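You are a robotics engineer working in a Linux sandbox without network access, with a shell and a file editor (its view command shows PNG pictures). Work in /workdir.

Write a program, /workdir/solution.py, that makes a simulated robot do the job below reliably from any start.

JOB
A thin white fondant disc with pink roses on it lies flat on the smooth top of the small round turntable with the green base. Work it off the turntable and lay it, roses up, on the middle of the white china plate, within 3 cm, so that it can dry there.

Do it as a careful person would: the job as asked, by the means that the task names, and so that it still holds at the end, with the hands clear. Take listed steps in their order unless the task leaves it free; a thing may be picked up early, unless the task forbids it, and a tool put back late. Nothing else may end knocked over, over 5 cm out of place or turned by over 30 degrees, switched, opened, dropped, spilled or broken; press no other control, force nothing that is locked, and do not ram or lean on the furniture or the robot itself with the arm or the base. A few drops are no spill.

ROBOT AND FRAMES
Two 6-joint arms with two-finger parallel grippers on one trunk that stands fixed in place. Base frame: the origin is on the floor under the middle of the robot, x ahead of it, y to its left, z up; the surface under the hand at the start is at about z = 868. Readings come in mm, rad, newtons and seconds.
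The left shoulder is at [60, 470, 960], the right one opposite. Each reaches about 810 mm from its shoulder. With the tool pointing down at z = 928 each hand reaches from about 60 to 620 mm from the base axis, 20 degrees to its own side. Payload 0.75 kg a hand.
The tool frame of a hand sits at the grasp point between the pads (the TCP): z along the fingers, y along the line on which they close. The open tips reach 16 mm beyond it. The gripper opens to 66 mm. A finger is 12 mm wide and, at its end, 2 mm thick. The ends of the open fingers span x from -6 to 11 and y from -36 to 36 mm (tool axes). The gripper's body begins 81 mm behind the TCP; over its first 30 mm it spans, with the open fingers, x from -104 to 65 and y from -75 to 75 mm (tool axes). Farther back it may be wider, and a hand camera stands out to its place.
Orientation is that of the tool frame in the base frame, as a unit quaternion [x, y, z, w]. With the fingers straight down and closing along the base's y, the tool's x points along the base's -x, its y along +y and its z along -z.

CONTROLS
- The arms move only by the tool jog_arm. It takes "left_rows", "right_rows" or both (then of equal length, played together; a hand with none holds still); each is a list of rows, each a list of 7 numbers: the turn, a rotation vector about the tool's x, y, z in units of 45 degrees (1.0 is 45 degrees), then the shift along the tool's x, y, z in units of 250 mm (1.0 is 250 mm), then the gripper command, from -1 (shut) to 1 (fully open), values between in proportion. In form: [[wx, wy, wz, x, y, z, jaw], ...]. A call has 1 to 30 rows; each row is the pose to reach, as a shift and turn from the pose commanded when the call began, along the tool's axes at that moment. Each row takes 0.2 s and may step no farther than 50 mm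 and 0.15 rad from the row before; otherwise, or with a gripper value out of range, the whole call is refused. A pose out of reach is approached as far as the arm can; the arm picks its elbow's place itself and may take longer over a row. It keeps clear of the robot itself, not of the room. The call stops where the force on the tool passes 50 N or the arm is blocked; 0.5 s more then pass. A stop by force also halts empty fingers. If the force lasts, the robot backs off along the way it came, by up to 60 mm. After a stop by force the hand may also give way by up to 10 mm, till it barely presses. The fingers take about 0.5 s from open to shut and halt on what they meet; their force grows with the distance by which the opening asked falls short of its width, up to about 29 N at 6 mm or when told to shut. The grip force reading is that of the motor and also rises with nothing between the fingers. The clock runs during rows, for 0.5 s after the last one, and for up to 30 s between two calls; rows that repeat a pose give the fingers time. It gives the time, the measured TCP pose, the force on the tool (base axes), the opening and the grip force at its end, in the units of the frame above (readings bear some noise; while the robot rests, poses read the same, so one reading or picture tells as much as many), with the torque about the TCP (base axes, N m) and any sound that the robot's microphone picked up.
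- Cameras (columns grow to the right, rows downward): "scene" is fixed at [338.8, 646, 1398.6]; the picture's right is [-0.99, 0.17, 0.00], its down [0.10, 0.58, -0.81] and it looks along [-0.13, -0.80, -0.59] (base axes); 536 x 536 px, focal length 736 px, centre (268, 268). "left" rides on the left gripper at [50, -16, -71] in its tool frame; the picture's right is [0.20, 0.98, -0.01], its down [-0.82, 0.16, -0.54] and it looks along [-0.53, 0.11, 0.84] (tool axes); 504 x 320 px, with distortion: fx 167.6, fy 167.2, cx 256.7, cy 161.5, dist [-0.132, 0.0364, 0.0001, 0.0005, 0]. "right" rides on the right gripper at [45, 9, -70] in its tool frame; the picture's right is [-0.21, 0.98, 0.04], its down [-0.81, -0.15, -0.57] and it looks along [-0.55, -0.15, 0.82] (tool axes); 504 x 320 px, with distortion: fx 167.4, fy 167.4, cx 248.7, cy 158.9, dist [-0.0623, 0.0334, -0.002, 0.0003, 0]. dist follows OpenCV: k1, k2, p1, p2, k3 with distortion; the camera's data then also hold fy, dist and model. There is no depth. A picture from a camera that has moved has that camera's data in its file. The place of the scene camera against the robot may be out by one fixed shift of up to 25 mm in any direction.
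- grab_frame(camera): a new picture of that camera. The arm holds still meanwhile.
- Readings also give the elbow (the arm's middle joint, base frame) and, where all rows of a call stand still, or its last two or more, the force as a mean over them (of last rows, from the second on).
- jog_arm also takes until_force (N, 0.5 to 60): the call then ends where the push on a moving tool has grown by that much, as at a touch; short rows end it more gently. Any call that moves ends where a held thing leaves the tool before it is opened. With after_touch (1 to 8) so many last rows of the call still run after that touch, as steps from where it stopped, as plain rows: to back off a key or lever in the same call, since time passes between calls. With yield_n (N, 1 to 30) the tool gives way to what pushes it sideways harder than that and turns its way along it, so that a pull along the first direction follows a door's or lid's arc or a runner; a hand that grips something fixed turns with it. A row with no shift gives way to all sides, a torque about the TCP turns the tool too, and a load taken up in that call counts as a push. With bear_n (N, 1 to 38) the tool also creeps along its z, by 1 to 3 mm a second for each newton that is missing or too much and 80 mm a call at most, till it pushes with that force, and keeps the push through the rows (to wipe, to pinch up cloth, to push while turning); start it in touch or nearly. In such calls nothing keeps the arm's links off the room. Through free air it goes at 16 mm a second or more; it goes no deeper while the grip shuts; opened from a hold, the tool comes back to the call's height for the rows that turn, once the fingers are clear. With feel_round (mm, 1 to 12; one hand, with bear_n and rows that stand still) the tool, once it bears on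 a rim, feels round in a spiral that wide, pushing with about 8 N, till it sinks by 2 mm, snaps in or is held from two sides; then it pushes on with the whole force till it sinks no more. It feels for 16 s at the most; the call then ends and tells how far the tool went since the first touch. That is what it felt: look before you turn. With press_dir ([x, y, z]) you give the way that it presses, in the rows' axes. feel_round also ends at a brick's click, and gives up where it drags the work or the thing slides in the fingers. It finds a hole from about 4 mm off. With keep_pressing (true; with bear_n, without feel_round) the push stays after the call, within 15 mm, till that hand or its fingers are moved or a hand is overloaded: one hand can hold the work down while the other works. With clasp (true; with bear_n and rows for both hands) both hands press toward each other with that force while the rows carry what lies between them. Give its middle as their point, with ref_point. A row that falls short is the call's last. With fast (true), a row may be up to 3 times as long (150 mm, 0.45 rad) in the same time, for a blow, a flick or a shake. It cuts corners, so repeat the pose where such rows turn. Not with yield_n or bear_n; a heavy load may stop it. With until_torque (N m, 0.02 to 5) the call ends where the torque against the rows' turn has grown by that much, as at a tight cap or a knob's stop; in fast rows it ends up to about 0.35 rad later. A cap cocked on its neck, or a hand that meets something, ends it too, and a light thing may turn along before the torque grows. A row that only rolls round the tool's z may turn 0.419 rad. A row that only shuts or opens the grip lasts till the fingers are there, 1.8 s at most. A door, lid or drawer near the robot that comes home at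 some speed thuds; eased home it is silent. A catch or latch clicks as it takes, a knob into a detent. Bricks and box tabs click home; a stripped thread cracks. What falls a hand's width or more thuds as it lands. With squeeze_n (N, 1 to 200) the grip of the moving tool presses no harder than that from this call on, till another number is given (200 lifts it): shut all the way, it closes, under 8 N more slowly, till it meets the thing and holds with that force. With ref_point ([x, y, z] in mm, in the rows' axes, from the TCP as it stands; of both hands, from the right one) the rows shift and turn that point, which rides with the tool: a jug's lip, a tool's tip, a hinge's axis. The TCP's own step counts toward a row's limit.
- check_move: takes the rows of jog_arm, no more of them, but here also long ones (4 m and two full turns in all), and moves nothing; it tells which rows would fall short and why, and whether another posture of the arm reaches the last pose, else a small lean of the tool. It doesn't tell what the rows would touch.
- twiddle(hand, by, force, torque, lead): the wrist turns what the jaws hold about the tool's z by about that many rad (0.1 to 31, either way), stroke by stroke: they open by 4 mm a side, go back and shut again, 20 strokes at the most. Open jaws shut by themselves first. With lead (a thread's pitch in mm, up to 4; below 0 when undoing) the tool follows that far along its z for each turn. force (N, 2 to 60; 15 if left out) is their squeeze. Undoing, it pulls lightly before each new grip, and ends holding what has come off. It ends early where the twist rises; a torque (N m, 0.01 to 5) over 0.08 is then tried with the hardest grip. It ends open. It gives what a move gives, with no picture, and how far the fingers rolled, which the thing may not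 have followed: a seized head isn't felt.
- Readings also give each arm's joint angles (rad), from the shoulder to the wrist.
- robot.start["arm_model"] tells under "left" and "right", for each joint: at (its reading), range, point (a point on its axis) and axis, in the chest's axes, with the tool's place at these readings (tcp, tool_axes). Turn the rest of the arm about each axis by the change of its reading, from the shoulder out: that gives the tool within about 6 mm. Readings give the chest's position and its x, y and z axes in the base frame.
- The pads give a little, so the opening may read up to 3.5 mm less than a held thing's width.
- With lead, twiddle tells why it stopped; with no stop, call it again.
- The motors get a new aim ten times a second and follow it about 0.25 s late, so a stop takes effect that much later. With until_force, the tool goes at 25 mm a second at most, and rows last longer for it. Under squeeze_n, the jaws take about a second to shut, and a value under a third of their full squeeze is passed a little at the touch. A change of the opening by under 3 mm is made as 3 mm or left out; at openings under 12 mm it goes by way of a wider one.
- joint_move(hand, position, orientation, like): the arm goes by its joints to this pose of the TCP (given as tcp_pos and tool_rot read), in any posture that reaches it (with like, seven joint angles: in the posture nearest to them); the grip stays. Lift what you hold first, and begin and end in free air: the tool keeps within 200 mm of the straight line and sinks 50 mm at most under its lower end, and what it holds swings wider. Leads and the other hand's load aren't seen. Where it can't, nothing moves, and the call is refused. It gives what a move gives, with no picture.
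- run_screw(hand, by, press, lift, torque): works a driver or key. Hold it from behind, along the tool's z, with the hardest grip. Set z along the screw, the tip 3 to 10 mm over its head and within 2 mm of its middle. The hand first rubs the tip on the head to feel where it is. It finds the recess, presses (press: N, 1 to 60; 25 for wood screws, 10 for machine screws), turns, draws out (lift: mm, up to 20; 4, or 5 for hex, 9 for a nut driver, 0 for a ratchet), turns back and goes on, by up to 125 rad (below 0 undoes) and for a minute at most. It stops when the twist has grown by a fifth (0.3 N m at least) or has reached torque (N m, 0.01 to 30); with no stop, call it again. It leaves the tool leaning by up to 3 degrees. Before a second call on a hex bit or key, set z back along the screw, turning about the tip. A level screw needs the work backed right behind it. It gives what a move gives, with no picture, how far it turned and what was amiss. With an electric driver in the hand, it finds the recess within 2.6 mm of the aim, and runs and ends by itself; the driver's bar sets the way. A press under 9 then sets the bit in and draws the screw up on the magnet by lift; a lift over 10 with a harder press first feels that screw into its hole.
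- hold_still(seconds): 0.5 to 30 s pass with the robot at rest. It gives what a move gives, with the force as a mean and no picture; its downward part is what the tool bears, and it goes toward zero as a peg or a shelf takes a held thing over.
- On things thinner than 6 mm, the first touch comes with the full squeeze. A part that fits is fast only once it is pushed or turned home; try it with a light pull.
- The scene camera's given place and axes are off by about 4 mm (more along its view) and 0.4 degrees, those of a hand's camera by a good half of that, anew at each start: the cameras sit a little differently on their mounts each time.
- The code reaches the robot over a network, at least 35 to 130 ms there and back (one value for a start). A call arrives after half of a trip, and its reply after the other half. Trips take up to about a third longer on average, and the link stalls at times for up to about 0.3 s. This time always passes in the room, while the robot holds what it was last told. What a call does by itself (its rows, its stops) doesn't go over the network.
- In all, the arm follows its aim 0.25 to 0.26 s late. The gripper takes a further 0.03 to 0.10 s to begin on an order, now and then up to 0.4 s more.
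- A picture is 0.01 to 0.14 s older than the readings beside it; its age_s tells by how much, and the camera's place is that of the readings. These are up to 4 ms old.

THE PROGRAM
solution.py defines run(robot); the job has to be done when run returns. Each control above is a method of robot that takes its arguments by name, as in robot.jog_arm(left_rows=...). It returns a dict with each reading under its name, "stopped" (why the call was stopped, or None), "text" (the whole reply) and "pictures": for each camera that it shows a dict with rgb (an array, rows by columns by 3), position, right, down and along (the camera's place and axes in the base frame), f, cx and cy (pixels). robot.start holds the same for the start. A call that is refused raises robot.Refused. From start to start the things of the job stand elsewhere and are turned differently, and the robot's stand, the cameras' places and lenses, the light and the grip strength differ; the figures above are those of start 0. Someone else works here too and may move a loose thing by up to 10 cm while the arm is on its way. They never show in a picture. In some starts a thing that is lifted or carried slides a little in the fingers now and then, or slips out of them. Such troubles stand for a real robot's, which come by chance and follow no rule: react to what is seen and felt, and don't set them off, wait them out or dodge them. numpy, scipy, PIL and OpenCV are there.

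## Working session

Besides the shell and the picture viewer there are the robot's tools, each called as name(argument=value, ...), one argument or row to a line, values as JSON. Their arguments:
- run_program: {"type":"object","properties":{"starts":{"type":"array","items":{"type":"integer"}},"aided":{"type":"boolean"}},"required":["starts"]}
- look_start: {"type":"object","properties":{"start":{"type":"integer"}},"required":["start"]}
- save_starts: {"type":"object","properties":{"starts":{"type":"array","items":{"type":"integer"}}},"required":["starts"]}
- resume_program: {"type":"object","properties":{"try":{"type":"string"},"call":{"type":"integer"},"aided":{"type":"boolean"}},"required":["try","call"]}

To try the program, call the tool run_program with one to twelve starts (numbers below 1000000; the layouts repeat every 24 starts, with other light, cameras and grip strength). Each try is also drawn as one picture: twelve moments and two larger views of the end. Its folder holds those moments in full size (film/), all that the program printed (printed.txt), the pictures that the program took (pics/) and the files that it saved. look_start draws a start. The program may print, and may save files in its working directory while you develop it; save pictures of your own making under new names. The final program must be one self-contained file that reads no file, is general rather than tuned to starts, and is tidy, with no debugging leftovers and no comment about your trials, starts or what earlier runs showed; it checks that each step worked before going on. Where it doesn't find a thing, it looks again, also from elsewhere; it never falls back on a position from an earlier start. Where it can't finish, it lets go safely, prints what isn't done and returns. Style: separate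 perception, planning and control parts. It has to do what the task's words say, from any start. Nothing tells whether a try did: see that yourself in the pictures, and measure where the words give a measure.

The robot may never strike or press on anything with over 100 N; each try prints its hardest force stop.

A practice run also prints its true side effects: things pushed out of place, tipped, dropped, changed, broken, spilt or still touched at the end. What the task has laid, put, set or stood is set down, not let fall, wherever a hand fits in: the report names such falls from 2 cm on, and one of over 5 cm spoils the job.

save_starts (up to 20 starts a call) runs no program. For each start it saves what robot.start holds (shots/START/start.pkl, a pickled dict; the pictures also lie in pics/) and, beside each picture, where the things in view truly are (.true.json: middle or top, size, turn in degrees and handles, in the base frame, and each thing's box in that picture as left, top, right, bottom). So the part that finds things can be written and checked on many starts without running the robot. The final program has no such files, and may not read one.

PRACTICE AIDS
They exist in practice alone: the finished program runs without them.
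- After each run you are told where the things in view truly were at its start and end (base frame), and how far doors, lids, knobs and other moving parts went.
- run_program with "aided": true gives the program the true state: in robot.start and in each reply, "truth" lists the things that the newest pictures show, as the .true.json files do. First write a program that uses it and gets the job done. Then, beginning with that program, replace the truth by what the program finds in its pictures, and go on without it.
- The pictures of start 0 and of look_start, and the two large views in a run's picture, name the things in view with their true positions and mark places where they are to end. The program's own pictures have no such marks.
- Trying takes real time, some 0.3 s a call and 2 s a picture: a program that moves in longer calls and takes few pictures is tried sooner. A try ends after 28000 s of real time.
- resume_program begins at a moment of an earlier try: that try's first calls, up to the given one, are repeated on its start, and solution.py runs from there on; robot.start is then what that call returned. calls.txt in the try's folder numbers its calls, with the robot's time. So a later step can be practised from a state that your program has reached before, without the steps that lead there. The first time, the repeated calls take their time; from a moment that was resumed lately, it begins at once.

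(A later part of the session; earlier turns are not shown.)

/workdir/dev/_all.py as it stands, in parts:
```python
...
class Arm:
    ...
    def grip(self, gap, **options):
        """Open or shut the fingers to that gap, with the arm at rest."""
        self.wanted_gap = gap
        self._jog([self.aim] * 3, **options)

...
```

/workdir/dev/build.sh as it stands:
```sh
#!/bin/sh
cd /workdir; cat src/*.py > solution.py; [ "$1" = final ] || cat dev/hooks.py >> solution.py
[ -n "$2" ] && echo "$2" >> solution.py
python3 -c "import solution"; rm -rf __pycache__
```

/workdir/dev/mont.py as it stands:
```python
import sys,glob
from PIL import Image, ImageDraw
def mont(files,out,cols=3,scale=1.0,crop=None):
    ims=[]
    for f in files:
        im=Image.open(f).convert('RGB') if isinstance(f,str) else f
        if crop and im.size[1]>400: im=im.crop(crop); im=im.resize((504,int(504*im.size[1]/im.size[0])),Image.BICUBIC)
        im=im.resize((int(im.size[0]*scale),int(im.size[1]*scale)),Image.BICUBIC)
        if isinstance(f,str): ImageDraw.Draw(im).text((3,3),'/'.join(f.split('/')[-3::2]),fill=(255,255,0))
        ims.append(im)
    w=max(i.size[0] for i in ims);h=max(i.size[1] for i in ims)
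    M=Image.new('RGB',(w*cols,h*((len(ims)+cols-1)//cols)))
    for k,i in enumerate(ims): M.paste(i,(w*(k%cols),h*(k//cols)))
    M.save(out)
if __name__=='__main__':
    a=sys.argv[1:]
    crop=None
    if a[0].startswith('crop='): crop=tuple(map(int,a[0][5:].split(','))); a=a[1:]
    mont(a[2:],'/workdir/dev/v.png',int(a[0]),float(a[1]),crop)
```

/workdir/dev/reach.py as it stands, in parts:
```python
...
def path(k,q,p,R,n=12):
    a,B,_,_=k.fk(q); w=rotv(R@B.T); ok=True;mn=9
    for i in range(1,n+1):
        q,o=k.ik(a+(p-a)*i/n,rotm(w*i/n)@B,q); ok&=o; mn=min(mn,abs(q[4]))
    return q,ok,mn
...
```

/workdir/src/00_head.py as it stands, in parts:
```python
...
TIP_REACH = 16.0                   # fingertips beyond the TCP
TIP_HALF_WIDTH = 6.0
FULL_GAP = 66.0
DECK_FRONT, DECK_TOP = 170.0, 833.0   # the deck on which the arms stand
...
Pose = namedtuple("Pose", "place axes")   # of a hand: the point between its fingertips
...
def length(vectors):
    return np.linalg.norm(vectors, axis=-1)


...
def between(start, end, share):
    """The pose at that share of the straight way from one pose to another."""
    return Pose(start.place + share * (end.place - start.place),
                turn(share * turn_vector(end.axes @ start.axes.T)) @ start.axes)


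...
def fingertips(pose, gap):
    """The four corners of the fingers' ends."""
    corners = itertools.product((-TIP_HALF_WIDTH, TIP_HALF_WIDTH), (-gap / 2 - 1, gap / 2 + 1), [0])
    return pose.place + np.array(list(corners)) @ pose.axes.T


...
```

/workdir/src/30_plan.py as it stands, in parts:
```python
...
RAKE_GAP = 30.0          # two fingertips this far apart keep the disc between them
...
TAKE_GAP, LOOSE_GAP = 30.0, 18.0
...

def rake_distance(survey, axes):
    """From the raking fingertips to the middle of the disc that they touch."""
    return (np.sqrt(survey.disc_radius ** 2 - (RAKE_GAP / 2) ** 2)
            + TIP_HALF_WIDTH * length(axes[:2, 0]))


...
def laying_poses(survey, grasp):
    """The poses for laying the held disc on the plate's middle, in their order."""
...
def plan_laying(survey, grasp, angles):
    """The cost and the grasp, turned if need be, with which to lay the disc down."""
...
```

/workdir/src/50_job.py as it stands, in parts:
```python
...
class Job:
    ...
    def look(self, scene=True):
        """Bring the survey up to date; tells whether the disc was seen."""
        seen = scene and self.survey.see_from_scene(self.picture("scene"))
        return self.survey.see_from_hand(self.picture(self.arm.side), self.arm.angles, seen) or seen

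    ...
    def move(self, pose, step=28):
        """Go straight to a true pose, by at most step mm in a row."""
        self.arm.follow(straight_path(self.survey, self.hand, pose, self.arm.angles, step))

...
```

```bash
cd /workdir && cut -c1-175 runs/007_start0/out.txt
```

```text
  2 move nd_things/view [-45.9  -0.1 155.3] err [-0.4 -0.1 -4. ] gap 65.9
  4 look nd_things/view 1 top d [-37.5   6.5] oh-6.9 tip157.7 corr [-1.1 43.1  7.7] | m5 70 37 | m10 20 59 10 20 31 TRUE d[-38.   7.   8.] tilt 0 top[398.0, -83.0] spin 0.0
  5 move nd_things/view [-36.7   6.5  96.7] err [ 0.9 -1.5 -2. ] gap 65.9
  7 look nd_things/view 1 top d [-37.5   6.6] oh-6.9 tip94.2 corr [ 2.1 -0.1  0.9] | m5 70 37 | m10 9 58 9 21 35 TRUE d[-38.   7.   8.] tilt 0 top[398.0, -83.0] spin 0.0
  9 look find_disc      1 top d [-37.5   6.6] oh-6.9 tip94.2 corr [ 0.1  0.  -0.1] | m5 71 37 | m10 9 58 9 21 34 TRUE d[-38.   7.   8.] tilt 0 top[398.0, -83.0] spin 0.0
    plan_grasp {'raked': False} (np.float64(0.39), (-7, -1))
 10 move rake/view      [-27.3   6.6  52.8] err [0.4 1.8 2.9] gap 65.9
 12 look rake/view      1 top d [-37.7   6.8] oh-6.9 tip55.8 corr [-0.   0.2  1.5] | m5 71 33 | m10 7 56 10 25 28 TRUE d[-38.   7.   8.] tilt 0 top[398.0, -83.0] spin 0.0
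 13 grip 30.0 -> 30.0 0.1
    plan_raking {} (array([-9.8,  0.5, -2.1]), array([ 2.1, -0.1, -9.8]))
 14 move ng_to_rim/rake [ 9.3  4.5 26.2] err [0.3 1.7 2.6] gap 30.0
 16 look ng_to_rim/rake 1 top d [-38.    7.1] oh-6.7 tip29.2 corr [-0.9  0.4  1.6] | m5 70 31 | m6 0 35 9 18 28 TRUE d[-38.   7.   8.] tilt 0 top[398.0, -83.0] spin 0.0
 17 move rake/feel_top  [ 8.9  4.9 15.2] err [ 0.5 -0.   0.4] gap 30.0
 18 look rake/feel_top  1 top d [-38.    7.2] oh-6.8 tip14.6 corr [ 0.3 -0.1  0.3] | m6 0 34 0 16 27 TRUE d[-38.   7.   8.] tilt 0 top[398.0, -83.0] spin 0.0
 19 move rake/feel_top  [8.9 5.1 8.2] err [-0.3  0.1  0.8] gap 30.0
 20 look rake/feel_top  1 top d [-38.    7.3] oh-6.8 tip7.4 corr [ 0.2  0.2 -0.4] | m6 0 30 0 16 28 TRUE d[-38.   7.   8.] tilt 0 top[398.0, -83.0] spin 0.0
 22 look rake/feel_top  1 top d [-38.    7.3] oh-6.8 tip5.3 corr [-0.4  0.2  0.1] | m6 0 28 0 17 26 TRUE d[-38.   7.   8.] tilt 0 top[398.0, -83.0] spin 0.0
 24 look rake/feel_top  1 top d [-37.9   7.3] oh-6.9 tip2.4 corr [ 0.1 -0.   0. ] | m6 0 32 0 14 26 TRUE d[-38.   7.   8.] tilt 0 top[398.0, -83.0] spin 0.0
 26 look rake/feel_top  1 top d [-37.9   7.4] oh-6.9 tip0.9 corr [ 0.1 -0.3 -0.1] | m6 0 30 0 13 29 TRUE d[-38.   7.   8.] tilt 0 top[398.0, -83.0] spin 0.0
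 28 look rake/feel_top  1 top d [-37.9   7.4] oh-6.9 tip-0.4 corr [0.  0.3 0.1] | m6 0 31 7 14 29 TRUE d[-38.   7.   8.] tilt 0 top[398.0, -83.0] spin 0.0
 30 look rake/feel_top  1 top d [-37.9   7.4] oh-6.9 tip-1.5 corr [0. 0. 0.] | m6 0 29 0 14 24 TRUE d[-38.   7.   8.] tilt 0 top[398.0, -83.0] spin -0.1
 32 look rake/feel_top  1 top d [-38.3   4.1] oh-7.0 tip-1.7 corr [-0.1 -0.4  0.1] | m6 0 29 0 15 25 TRUE d[-38.   3.   8.] tilt 0 top[398.0, -83.0] spin 4.9
 34 look rake/feel_top  1 top d [-38.4   3.9] oh-6.9 tip-2.2 corr [-0.2  0.3 -0.2] | m6 0 29 0 14 24 TRUE d[-38.   3.   8.] tilt 0 top[398.0, -83.0] spin 6.0
 36 look rake/feel_top  1 top d [-38.4   3.9] oh-6.9 tip-2.0 corr [ 0.3 -0.2  0.2] | m6 0 29 0 12 23 TRUE d[-38.   3.   8.] tilt 0 top[398.0, -83.0] spin 6.2
 37 move feel_top/shift [10.   5.8 12.3] err [-1.5  1.5 -2.4] gap 30.0
 38 move ng_to_rim/rake [ 8.4  1.6 11.2] err [-0.8  0.5 -3. ] gap 30.0
 40 look ng_to_rim/rake 1 top d [-38.7   3.8] oh-6.9 tip7.0 corr [-0.1  0.2 -0. ] | m5 71 27 | m6 0 31 0 16 26 TRUE d[-38.   3.   8.] tilt 0 top[398.0, -83.0] spin 5.5
 41 move ng_to_rim/rake [8.3 1.5 3.7] err [-0.  -0.8 -1.4] gap 30.0
 43 look ng_to_rim/rake 1 top d [-38.7   3.7] oh-6.9 tip1.2 corr [-0.1 -0.2  0.1] | m5 71 27 | m6 0 31 0 13 28 TRUE d[-38.   3.   8.] tilt 0 top[398.0, -83.0] spin 5.5
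 44 move ng_to_rim/rake [-7.  -1.3  3.2] err [0.8 0.8 1.1] gap 30.0
 46 look ng_to_rim/rake 1 top d [-50.9   1.2] oh5.1 tip2.8 corr [ 0.3  0.  -0.3] | m5 70 23 | m6 0 34 0 12 23 TRUE d[-51.   1.   8.] tilt 0 top[398.0, -83.0] spin 6.0
 47 move ng_to_rim/rake [-28.7  -8.2   3.2] err [ 0.2 -0.5  1.5] gap 30.0
 49 look ng_to_rim/rake 1 top d [-73.1  -6.1] oh27.5 tip3.3 corr [ 0.4  0.2 -0.1] | m5 71 23 | m6 0 30 10 9 16 TRUE d[-73.  -6.   8.] tilt 0 top[398.0, -83.0] spin 6.9
 50 move rake/shift     [-22.6 -10.9   8.6] err [-0.7 -0.1  0.3] gap 30.0
 51 move rake/shift     [-23.4 -11.   53.8] err [-0.2 -0.   0.8] gap 30.0
 53 look take           1 top d [-73.2  -6.2] oh27.6 tip53.2 corr [-0.1 -0.1 -0.1] | m5 70 29 | m6 0 40 16 23 26 TRUE d[-73.  -6.   8.] tilt 0 top[398.0, -83.0] spin 6.9
    plan_grasp {'raked': True} (np.float64(0.13), (5, -1))
 54 grip 30.0 -> 30.0 0.0
 55 move take           [-104.9   -8.9   95.7] err [-0.6 -0.7  2.6] gap 30.0
 57 look take           1 top d [-73.5  -6.5] oh27.9 tip83.6 corr [-2.   1.5 -0.1] | m5 71 31 | m10 0 24 17 23 21 TRUE d[-73.  -6.   8.] tilt 0 top[398.0, -83.0] spin 6.9
 58 move take           [-116.1  -10.1   45.7] err [ 1.   0.2 -1. ] gap 30.0
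 60 look take           1 top d [-73.6  -6.6] oh28.0 tip30.5 corr [-0.3  0.2  0.4] | m5 70 31 | m5 37 42 11 17 22 TRUE d[-73.  -6.   8.] tilt 0 top[398.0, -83.0] spin 6.9
 61 move take           [-116.2  -10.2    6.7] err [ 0.7 -0.6 -0.3] gap 30.0
 63 look take           1 top d [-73.7  -6.4] oh28.1 tip-7.9 corr [-0.4 -0.   0.3] | m5 70 31 | m5 41 30 0 0 13 TRUE d[-73.  -6.   8.] tilt 0 top[398.0, -83.0] spin 6.9
 64 move take           [-90.4  -7.8   0.7] err [0.2 1.3 1.5] gap 30.0
 65 look take           1 top d [-73.7  -6.4] oh28.2 tip-12.7 corr [ 0.5  0.2 -0.2] | m5 33 24 0 8 12 TRUE d[-73.  -6.   8.] tilt 0 top[398.0, -83.0] spin 6.9
 66 move take           [-89.1  -7.8  28.2] err [0.3 0.4 0.3] gap 30.0
 67 grip 0 -> 3.2 7.2
 68 move take           [-89.1  -7.8  46.2] err [-0.8  0.5  0.5] gap 3.2
 70 look lay            0 top d [-73.7  -6.5] oh28.1 tip31.9 corr [-0.4  0.1 -0.2] | 70 27 | 0 12 10 10 16 TRUE d[-71.  -6.  45.] tilt 24 top[398.0, -83.0] spin 6.9
    plan_laying {} (np.float64(0.13), (20, -1))
 71 move lay            [-78.4 238.3  46.4] err [ 1.5 -0.1 -5.7] gap 3.2
 73 look lay            0 top d [-73.6  -6.6] oh28.0 tip25.3 corr [-0.9 -0.1 -0.8] | 62 31 | 14 0 0 0 0 TRUE d[-58. 242.  38.] tilt 25 top[398.0, -83.0] spin 6.9
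 74 move lay            [-76.  239.1   9.1] err [-1.9  1.7 -0.2] gap 3.2
 76 look lay            0 top d [-73.6  -6.6] oh28.0 tip-5.0 corr [ 0.1 -0.1 -0.1] | 62 31 | 11 0 0 0 0 TRUE d[-59. 245.   5.] tilt 30 top[398.0, -83.0] spin 6.9
 77 move lay            [-76.  239.   -5.9] err [ 0.4 -0.5  1.3] gap 3.2
 78 grip 18.0 -> 18.2 0.1
 79 move lay            [-82.2 236.8 -28.3] err [0.1 0.2 0.3] gap 18.2
 80 move lay            [-104.   228.9  -28.1] err [-0.5  2.6 -1.8] gap 18.2
 81 move lay            [-114.3  225.2   35.9] err [-0.4 -1.5 -4.9] gap 18.2
 83 look find_disc      1 plate d [-99.3 227.2] oh202.1 tip59.9 corr [-0.  -0.8 -0.9] | m10 68 39 | m9 26 0 0 0 0 TRUE d[-98. 227. -33.] tilt 0 top[398.0, -83.0] spin 6.9
 84 move rake/view      [-108.2  222.1   13. ] err [ 0.9 -0.9 -1.4] gap 18.2
 86 look rake/view      1 plate d [-99.3 226.8] oh201.8 tip50.9 corr [ 3.3 -1.   3.2] | m10 65 38 | m10 25 12 0 7 10 TRUE d[-98. 227. -33.] tilt 0 top[398.0, -83.0] spin 6.9
 87 grip 30.0 -> 30.2 0.0
    plan_raking {} None
Setback: the disc's far side is out of reach
 88 move back_off/shift [-105.   220.2   50. ] err [-0.5 -0.1 -2.2] gap 30.2
Not done: the disc's far side is out of reach
END top [396.4 -79.4 912.7] R81.5 plate [332.9 163.6 886.1] R106.4 disc [297.2 147.4 877.4] r35.8 mount [-0.2  0.3  1.8] calls 89
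```

View /workdir/runs/007_start0/film.png

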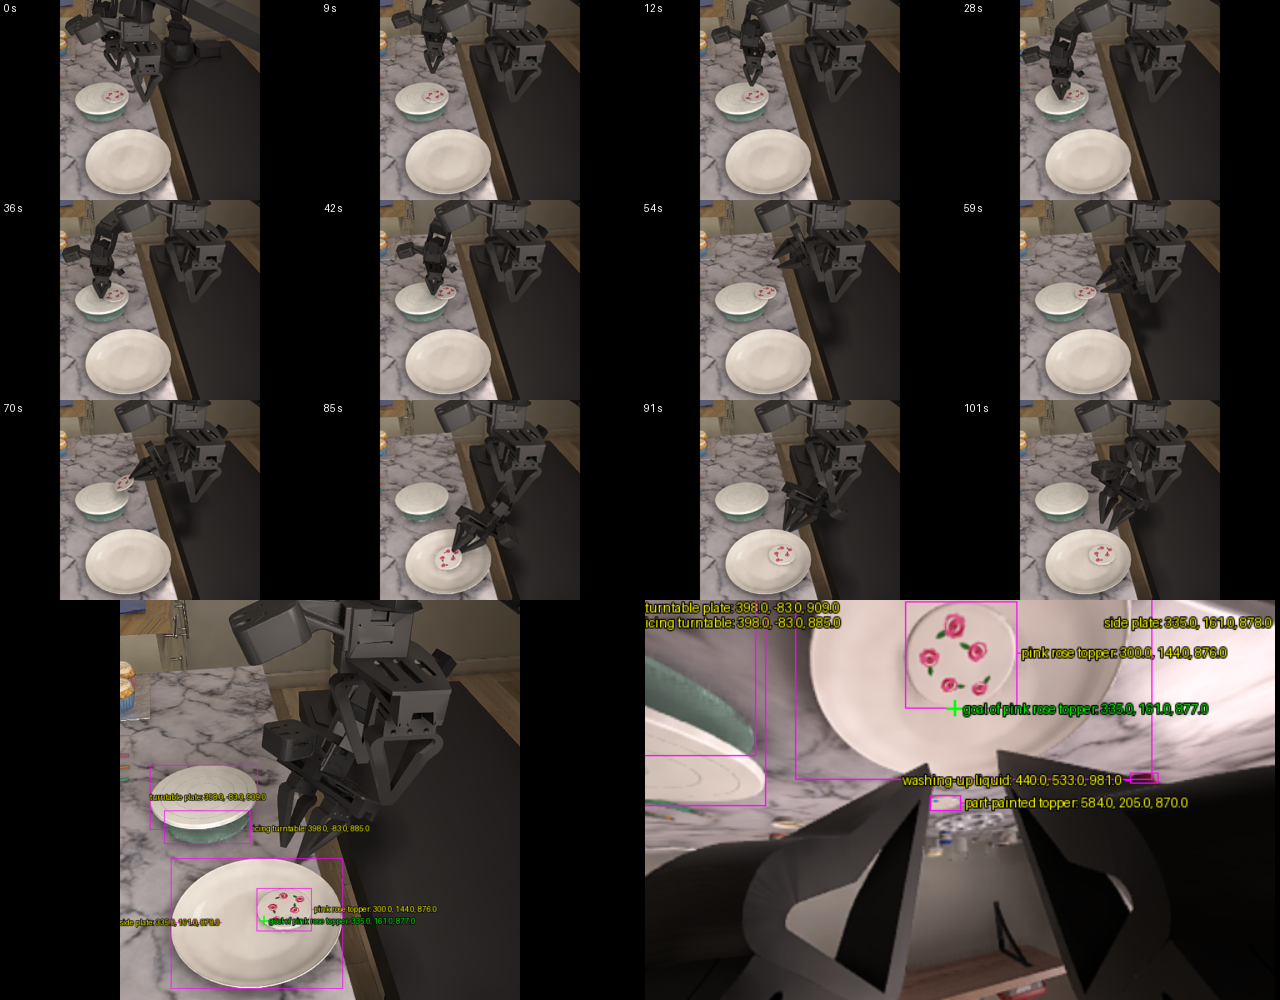

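```bash
cd /workdir && python3 - <<'E'
s=open('src/00_head.py').read()
s=s.replace("TIP_HALF_WIDTH = 6.0\n","TIP_SPAN = (-6.0, 11.0)            # their extent along the tool's x\n")
s=s.replace("itertools.product((-TIP_HALF_WIDTH, TIP_HALF_WIDTH), ","itertools.product(TIP_SPAN, ")
open('src/00_head.py','w').write(s)
s=open('src/30_plan.py').read()
s=s.replace('''def rake_distance(survey, axes):
    """From the raking fingertips to the middle of the disc that they touch."""
    return (np.sqrt(survey.disc_radius ** 2 - (RAKE_GAP / 2) ** 2)
            + TIP_HALF_WIDTH * length(axes[:2, 0]))''','''def rake_distance(survey, axes, way):
    """From the raking fingertips to the middle of the disc that they push that way."""
    return (np.sqrt(survey.disc_radius ** 2 - (RAKE_GAP / 2) ** 2)
            + (fingertips(Pose(np.zeros(3), axes), 0) @ way).max())''')
open('src/30_plan.py','w').write(s)
s=open('src/50_job.py').read()
s=s.replace("rake_distance(survey, axes)","rake_distance(survey, axes, way)")
open('src/50_job.py','w').write(s)
E
cat > dev/exp.py <<'E'
ATTEMPTS=1
def lay(self, grasp):
    survey = self.survey
    self.look()
    grasp = plan_laying(survey, grasp, self.arm.angles)[1]
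    for name, step in (("high", 24), ("above", 12)):
        self.move(laying_poses(survey, grasp)[name], step)
        self.look()
    poses = laying_poses(survey, grasp)
    self.move(poses["landed"], 5); self.look()
    self.arm.grip(LOOSE_GAP); self.look()
    for a,b in (("landed","laid"),("laid","out"),("out","away")):
        for k in (0.33,0.66,1):
            self.move(between(poses[a],poses[b],k),6); self.look(scene=False)
Job.lay=lay
E
dev/build.sh dev "$(cat dev/exp.py)"
```

```text
(no output)
```

run_program(
  starts=[0],
  aided=true,
)

```text
start 0: the program ran to its end; ended at 52 s after 56 calls; force stops 0; side effects: none; picture: runs/008_start0/film.png
truly, at the start (base frame, mm): pink rose topper middle [360.0, -76.0, 917.0], turned -70.0 degrees; side plate middle [335.0, 161.0, 878.0], turned 1.0 degrees; turntable plate middle [398.0, -83.0, 909.0], turned to 0.0 degrees (shut 0.0, open 360.0); icing turntable middle [398.0, -83.0, 885.0], turned -89.0 degrees; green liner brush middle [615.0, -203.0, 872.0], turned -176.0 degrees; orange wash brush middle [622.0, -251.0, 872.0], turned -180.0 degrees; purple paintbrush middle [642.0, 73.0, 872.0], turned -56.0 degrees; part-painted topper middle [584.0, 205.0, 870.0], turned -86.0 degrees; pink dusting brush middle [629.0, -300.0, 872.0], turned 176.0 degrees; washing-up liquid middle [440.0, 533.0, 981.0], turned -157.0 degrees; gold dust pan middle [725.0, -94.0, 874.0], turned -80.0 degrees; plain topper middle [705.0, 91.0, 870.0], turned -47.0 degrees
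truly, at the end (base frame, mm): pink rose topper middle [297.0, -33.0, 870.0], turned -70.0 degrees; side plate middle [335.0, 161.0, 878.0], turned 1.0 degrees; turntable plate middle [398.0, -83.0, 909.0], turned to 1.8 degrees (shut 0.0, open 360.0); icing turntable middle [398.0, -83.0, 885.0], turned -89.0 degrees; green liner brush middle [615.0, -203.0, 872.0], turned -176.0 degrees; part-painted topper middle [584.0, 205.0, 870.0], turned -86.0 degrees; orange wash brush middle [622.0, -251.0, 872.0], turned -180.0 degrees; washing-up liquid middle [440.0, 533.0, 981.0], turned -157.0 degrees; plain topper middle [705.0, 91.0, 870.0], turned -47.0 degrees; gold dust pan middle [725.0, -94.0, 874.0], turned -80.0 degrees; pink dusting brush middle [629.0, -300.0, 872.0], turned 176.0 degrees
truly, parts that move: turntable plate turns from 0 (shut) to 360 (open) degrees: 0 at the start, -4 to 1.8 on the way, 1.8 at the end
Setback: the fingertips passed over the disc
Not done: the fingertips passed over the disc
```

```bash
cd /workdir && cut -c1-175 runs/008_start0/out.txt | tail -28; tail -16 runs/008_start0/calls.txt | cut -c1-150; ls runs/008_start0 | head -60 | tr '\n' ' '
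```

```text
 18 look rake/feel_top  0 top d [-38.2   7.2] oh-6.6 tip15.2 corr [ 0.   0.2 -0.1] | 0 29 9 18 29 TRUE d[-38.   7.   8.] tilt 0 top[398.0, -83.0] spin 0.0
 19 move rake/feel_top  [14.7  4.9  9.3] err [0.1 0.1 0.6] gap 30.0
 20 look rake/feel_top  1 top d [-38.3   7.4] oh-6.5 tip7.6 corr [ 0.1 -0.  -0.1] | m5 0 28 8 15 28 TRUE d[-38.   7.   8.] tilt 0 top[398.0, -83.0] spin 0.0
 22 look rake/feel_top  0 top d [-38.3   7.4] oh-6.5 tip5.6 corr [ 0.  -0.   0.1] | 0 27 7 15 29 TRUE d[-38.   7.   8.] tilt 0 top[398.0, -83.0] spin 0.0
 24 look rake/feel_top  0 top d [-38.3   7.4] oh-6.5 tip3.0 corr [-0.1  0.2  0. ] | 0 25 7 16 28 TRUE d[-38.   7.   8.] tilt 0 top[398.0, -83.0] spin 0.0
 26 look rake/feel_top  1 top d [-38.3   7.5] oh-6.5 tip2.1 corr [ 0.1 -0.1  0. ] | m5 0 24 7 15 28 TRUE d[-38.   7.   8.] tilt 0 top[398.0, -83.0] spin 0.0
 28 look rake/feel_top  0 top d [-38.3   7.5] oh-6.5 tip0.2 corr [ 0.  -0.   0.2] | 0 25 0 13 27 TRUE d[-38.   7.   8.] tilt 0 top[398.0, -83.0] spin 0.0
 30 look rake/feel_top  1 top d [-38.3   7.5] oh-6.5 tip-2.6 corr [-0.1 -0.4 -0.1] | m5 0 24 0 14 29 TRUE d[-38.   7.   8.] tilt 0 top[398.0, -83.0] spin -0.0
 32 look rake/feel_top  1 top d [-38.3   7.5] oh-6.5 tip-2.6 corr [0.3 0.2 0.1] | m5 0 24 7 15 26 TRUE d[-38.   6.   8.] tilt 0 top[398.0, -83.0] spin 0.3
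 34 look rake/feel_top  0 top d [-38.3   7.5] oh-6.5 tip-2.6 corr [-0.3  0.2 -0.1] | 0 24 7 14 28 TRUE d[-38.   6.   8.] tilt 0 top[398.0, -83.0] spin 0.4
 36 look rake/feel_top  0 top d [-38.3   7.5] oh-6.5 tip-3.0 corr [ 0.1 -0.1 -0.2] | 0 25 0 16 24 TRUE d[-38.   6.   8.] tilt 0 top[398.0, -83.0] spin 0.5
 37 move feel_top/shift [15.7  5.5 13.4] err [-1.7  0.1 -5. ] gap 30.0
 38 move ng_to_rim/rake [13.4  5.  12.3] err [ 0.1 -0.1 -2.3] gap 30.0
 40 look ng_to_rim/rake 1 top d [-38.5   7.5] oh-6.8 tip7.7 corr [-0.1 -0.1  0. ] | m5 70 28 | 0 27 0 16 28 TRUE d[-37.   9.   8.] tilt 0 top[398.0, -83.0] spin -4.0
 41 move ng_to_rim/rake [13.5  4.9  4.8] err [-0.2 -0.6  1.4] gap 30.0
 43 look ng_to_rim/rake 1 top d [-38.4   7.5] oh-6.9 tip3.8 corr [-0.2  0.2  0.1] | m5 71 28 | 0 25 7 15 29 TRUE d[-37.   9.   8.] tilt 0 top[398.0, -83.0] spin -4.0
 44 move ng_to_rim/rake [-1.4  6.3  4.3] err [0.3 0.5 2.6] gap 30.0
 46 look ng_to_rim/rake 1 top d [-43.5  11.9] oh-1.0 tip4.4 corr [ 0.4 -0.1 -0.1] | m5 71 26 | m8 0 33 0 13 25 TRUE d[-43.  11.   8.] tilt 0 top[398.0, -83.0] spin -3.6
 47 move ng_to_rim/rake [-16.7  15.8   4.3] err [ 8.  -4.7  1.6] gap 29.6
 49 look ng_to_rim/rake 1 top d [-51.2  16.8] oh7.7 tip3.6 corr [ 0.  -0.4  0.2] | m5 71 27 | m8 0 35 0 12 24 TRUE d[-51.  16.   8.] tilt 0 top[398.0, -83.0] spin 0.4
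 50 move ng_to_rim/rake [-25.9  29.4   4.3] err [-3.3  2.3  2.1] gap 29.8
 52 look ng_to_rim/rake 1 top d [-71.1  36.8] oh33.9 tip4.0 corr [ 0.6 -0.2  0. ] | m5 71 25 | m8 0 30 10 18 20 TRUE d[-71.  37.   8.] tilt 0 top[398.0, -83.0] spin -0.1
 53 move ng_to_rim/rake [-73.6  59.7   4.3] err [-2.9  1.5 -2. ] gap 30.0
 55 look ng_to_rim/rake 1 table d [-101.6   50. ] oh67.1 tip46.7 corr [-0.6  0.2 -0.2] | m5 71 32 | m10 0 24 8 13 19 TRUE d[-101.   50.  -39.] tilt 0 top[398.0, -83.0] spin 1.
Setback: the fingertips passed over the disc
 56 move back_off/shift [-77.1  61.4  50. ] err [-1.1 -0.1 -1.6] gap 30.0
Not done: the fingertips passed over the disc
END top [397.1 -81.3 910.4] R82.3 plate [333.2 164.2 883.5] R107.4 disc [295.5 -31.3 867.9] r36.1 mount [0.4 0.2 2.1] calls 57
41 35.6 s jog_arm
42 35.7 s grab_frame
43 36.1 s grab_frame
44 38.2 s jog_arm
45 38.4 s grab_frame
46 38.8 s grab_frame
47 41.0 s jog_arm
48 41.2 s grab_frame
49 41.6 s grab_frame
50 44.4 s jog_arm
51 44.6 s grab_frame
52 45.0 s grab_frame
53 49.4 s jog_arm
54 49.6 s grab_frame
55 50.1 s grab_frame
56 52.4 s jog_arm
calls.txt film film.png log.pkl out.txt ov_003s.jpg ov_004r.jpg ov_006s.jpg ov_007r.jpg ov_008s.jpg ov_009r.jpg ov_011s.jpg ov_012r.jpg ov_015s.jpg ov_016r.jpg ov_018r.jpg ov_020r.jpg ov_022r.jpg ov_024r.jpg ov_026r.jpg ov_028r.jpg ov_030r.jpg ov_032r.jpg ov_034r.jpg ov_036r.jpg ov_039s.jpg ov_040r.jpg ov_042s.jpg ov_043r.jpg ov_045s.jpg ov_046r.jpg ov_048s.jpg ov_049r.jpg ov_051s.jpg ov_052r.jpg ov_054s.jpg ov_055r.jpg pics printed.txt solution.py 
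```

View /workdir/runs/008_start0/film.png

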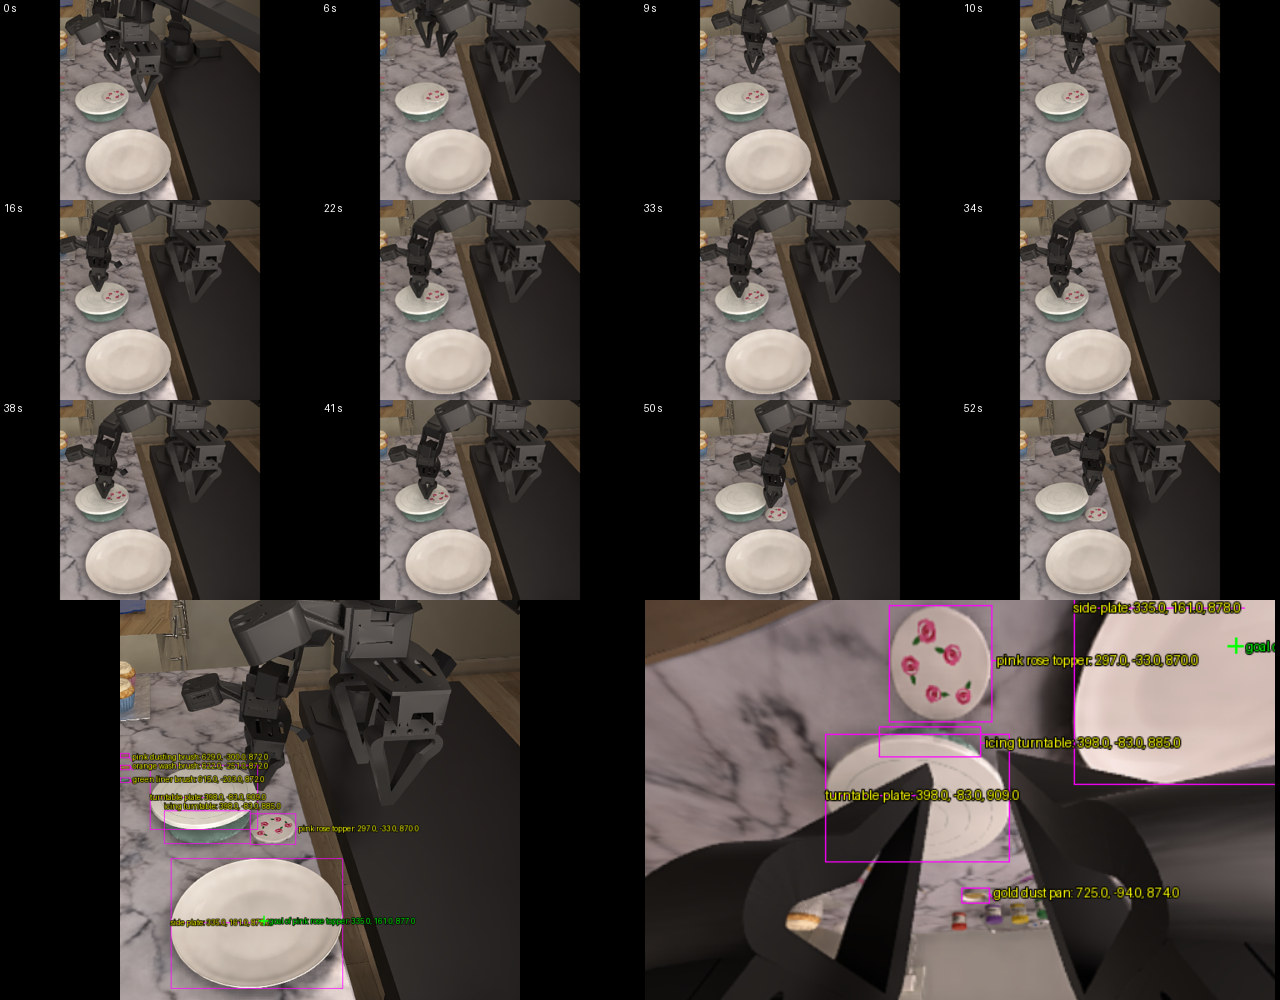

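```bash
cd /workdir && grep -E "feel_top|rim/rake" runs/007_start19/out.txt | cut -c1-110; python3 dev/mont.py crop=150,30,350,230 3 3 runs/008_start0/ov_036r.jpg runs/008_start0/ov_046r.jpg runs/008_start0/ov_049r.jpg runs/007_start0/ov_049r.jpg runs/007_start19/ov_04[0-9]r.jpg
```

```text
 14 move ng_to_rim/rake [40.4 -0.8 26.2] err [-0.2  1.7  1.2] gap 30.0
 16 look ng_to_rim/rake 1 top d [-2.7 -0.2] oh-43.2 tip26.1 corr [-0.5  0.1 -0. ] | 28 10 | m10 0 36 0 28 34 T
 17 move rake/feel_top  [40.2  0.2 15.2] err [ 0.1 -2.  -1.6] gap 30.0
 18 look rake/feel_top  1 top d [-2.7 -0.1] oh-43.3 tip12.5 corr [0.2 0.1 0.2] | m10 0 27 0 25 32 TRUE d[-2.  
 19 move rake/feel_top  [40.2  0.3  8.2] err [-0.8  1.1 -0.8] gap 30.0
 20 look rake/feel_top  1 top d [-2.6 -0.1] oh-43.3 tip6.1 corr [ 0.2  0.1 -0. ] | m10 0 25 0 20 30 TRUE d[-2.
 22 look rake/feel_top  1 top d [-2.6 -0.1] oh-43.3 tip3.6 corr [-0.  -0.1 -0.2] | m10 0 24 0 19 28 TRUE d[-2.
 24 look rake/feel_top  1 top d [-2.5 -0. ] oh-43.4 tip3.2 corr [ 0.1 -0.3 -0. ] | m10 0 25 0 19 30 TRUE d[-2.
 26 look rake/feel_top  1 top d [-2.5 -0. ] oh-43.4 tip2.5 corr [-0.2  0.   0.1] | m10 0 23 0 20 29 TRUE d[-2.
 28 look rake/feel_top  1 top d [-2.5 -0. ] oh-43.4 tip2.4 corr [ 0.  -0.1 -0. ] | m10 0 24 0 20 28 TRUE d[-2.
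 29 move feel_top/shift [40.5  1.6 12.3] err [-0.7 -1.2 -5.5] gap 30.0
 30 move ng_to_rim/rake [40.5 -0.4 11.2] err [-0.6  0.8 -1.8] gap 30.0
 32 look ng_to_rim/rake 1 top d [-2.6 -0. ] oh-42.9 tip8.0 corr [-0.1  0.2 -0.1] | 31 8 | m10 0 28 0 26 31 TRU
 33 move ng_to_rim/rake [40.4 -0.4  3.7] err [1.1 0.3 1.1] gap 30.0
 35 look ng_to_rim/rake 1 top d [-2.5  0.1] oh-43.0 tip3.7 corr [0.  0.3 0.2] | 33 0 | m10 0 24 0 21 30 TRUE d
 36 move ng_to_rim/rake [25.5  0.1  3.2] err [ 0.3 -0.2  0.4] gap 30.0
 38 look ng_to_rim/rake 1 top d [-10.4  -2.2] oh-34.9 tip2.4 corr [ 0.2 -0.4 -0. ] | 36 8 | m10 0 24 0 13 31 T
 39 move ng_to_rim/rake [ 7.6 -2.9  3.2] err [-0.3 -0.1  0.3] gap 30.0
 41 look ng_to_rim/rake 1 top d [-27.7  -6.2] oh-17.2 tip2.4 corr [ 0.2 -0.7  0.1] | 35 15 | m10 7 35 0 12 25 
 42 move ng_to_rim/rake [-13.9  -8.5   3.2] err [-0.8 -0.   1.1] gap 30.0
 44 look ng_to_rim/rake 1 top d [-49.  -11.3] oh4.7 tip3.1 corr [ 0.5  0.1 -0. ] | 38 18 | m10 10 25 8 12 17 T
 45 move ng_to_rim/rake [-34.1 -21.7   3.2] err [-0.3 -0.2  1.6] gap 30.0
 47 look ng_to_rim/rake 1 top d [-65.1 -19.6] oh22.2 tip3.7 corr [0.9 0.2 0.1] | 35 17 | m10 9 18 7 13 20 TRUE
 48 move ng_to_rim/rake [-64.8 -38.    3.2] err [0.7 0.5 1.2] gap 30.0
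 50 look ng_to_rim/rake 1 top d [-70.6 -23.6] oh28.7 tip3.5 corr [ 0.4 -1.1  0.4] | m5 36 26 | m6 0 17 0 10 21
```

View /workdir/dev/v.png

```text
read_image /workdir/dev/v.png failed: ret.returncode=1, ret.stderr=b'convert: the picture is 4536x2880 pixels; each side may be at most 4096\n'
```

```bash
cd /workdir && cat dev/mont.py; cat > dev/crop.py <<'E'
import sys;sys.path.insert(0,'/workdir/dev')
from PIL import Image
from mont import mont
b=tuple(map(int,sys.argv[1].split(',')));k=float(sys.argv[3])
mont([Image.open(f).convert('RGB').crop(b).resize((int((b[2]-b[0])*k),int((b[3]-b[1])*k)),Image.BICUBIC) for f in sys.argv[4:]],'/workdir/dev/v.png',int(sys.argv[2]))
E
python3 dev/crop.py 160,90,310,230 3 4 runs/008_start0/ov_036r.jpg runs/008_start0/ov_046r.jpg runs/008_start0/ov_049r.jpg runs/007_start0/ov_049r.jpg runs/007_start19/ov_04[14]r.jpg
```

```text
import sys,glob
from PIL import Image, ImageDraw
def mont(files,out,cols=3,scale=1.0,crop=None):
    ims=[]
    for f in files:
        im=Image.open(f).convert('RGB') if isinstance(f,str) else f
        if crop and im.size[1]>400: im=im.crop(crop); im=im.resize((504,int(504*im.size[1]/im.size[0])),Image.BICUBIC)
        im=im.resize((int(im.size[0]*scale),int(im.size[1]*scale)),Image.BICUBIC)
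        if isinstance(f,str): ImageDraw.Draw(im).text((3,3),'/'.join(f.split('/')[-3::2]),fill=(255,255,0))
        ims.append(im)
    w=max(i.size[0] for i in ims);h=max(i.size[1] for i in ims)
    M=Image.new('RGB',(w*cols,h*((len(ims)+cols-1)//cols)))
    for k,i in enumerate(ims): M.paste(i,(w*(k%cols),h*(k//cols)))
    M.save(out)
if __name__=='__main__':
    a=sys.argv[1:]
    crop=None
    if a[0].startswith('crop='): crop=tuple(map(int,a[0][5:].split(','))); a=a[1:]
    mont(a[2:],'/workdir/dev/v.png',int(a[0]),float(a[1]),crop)
```

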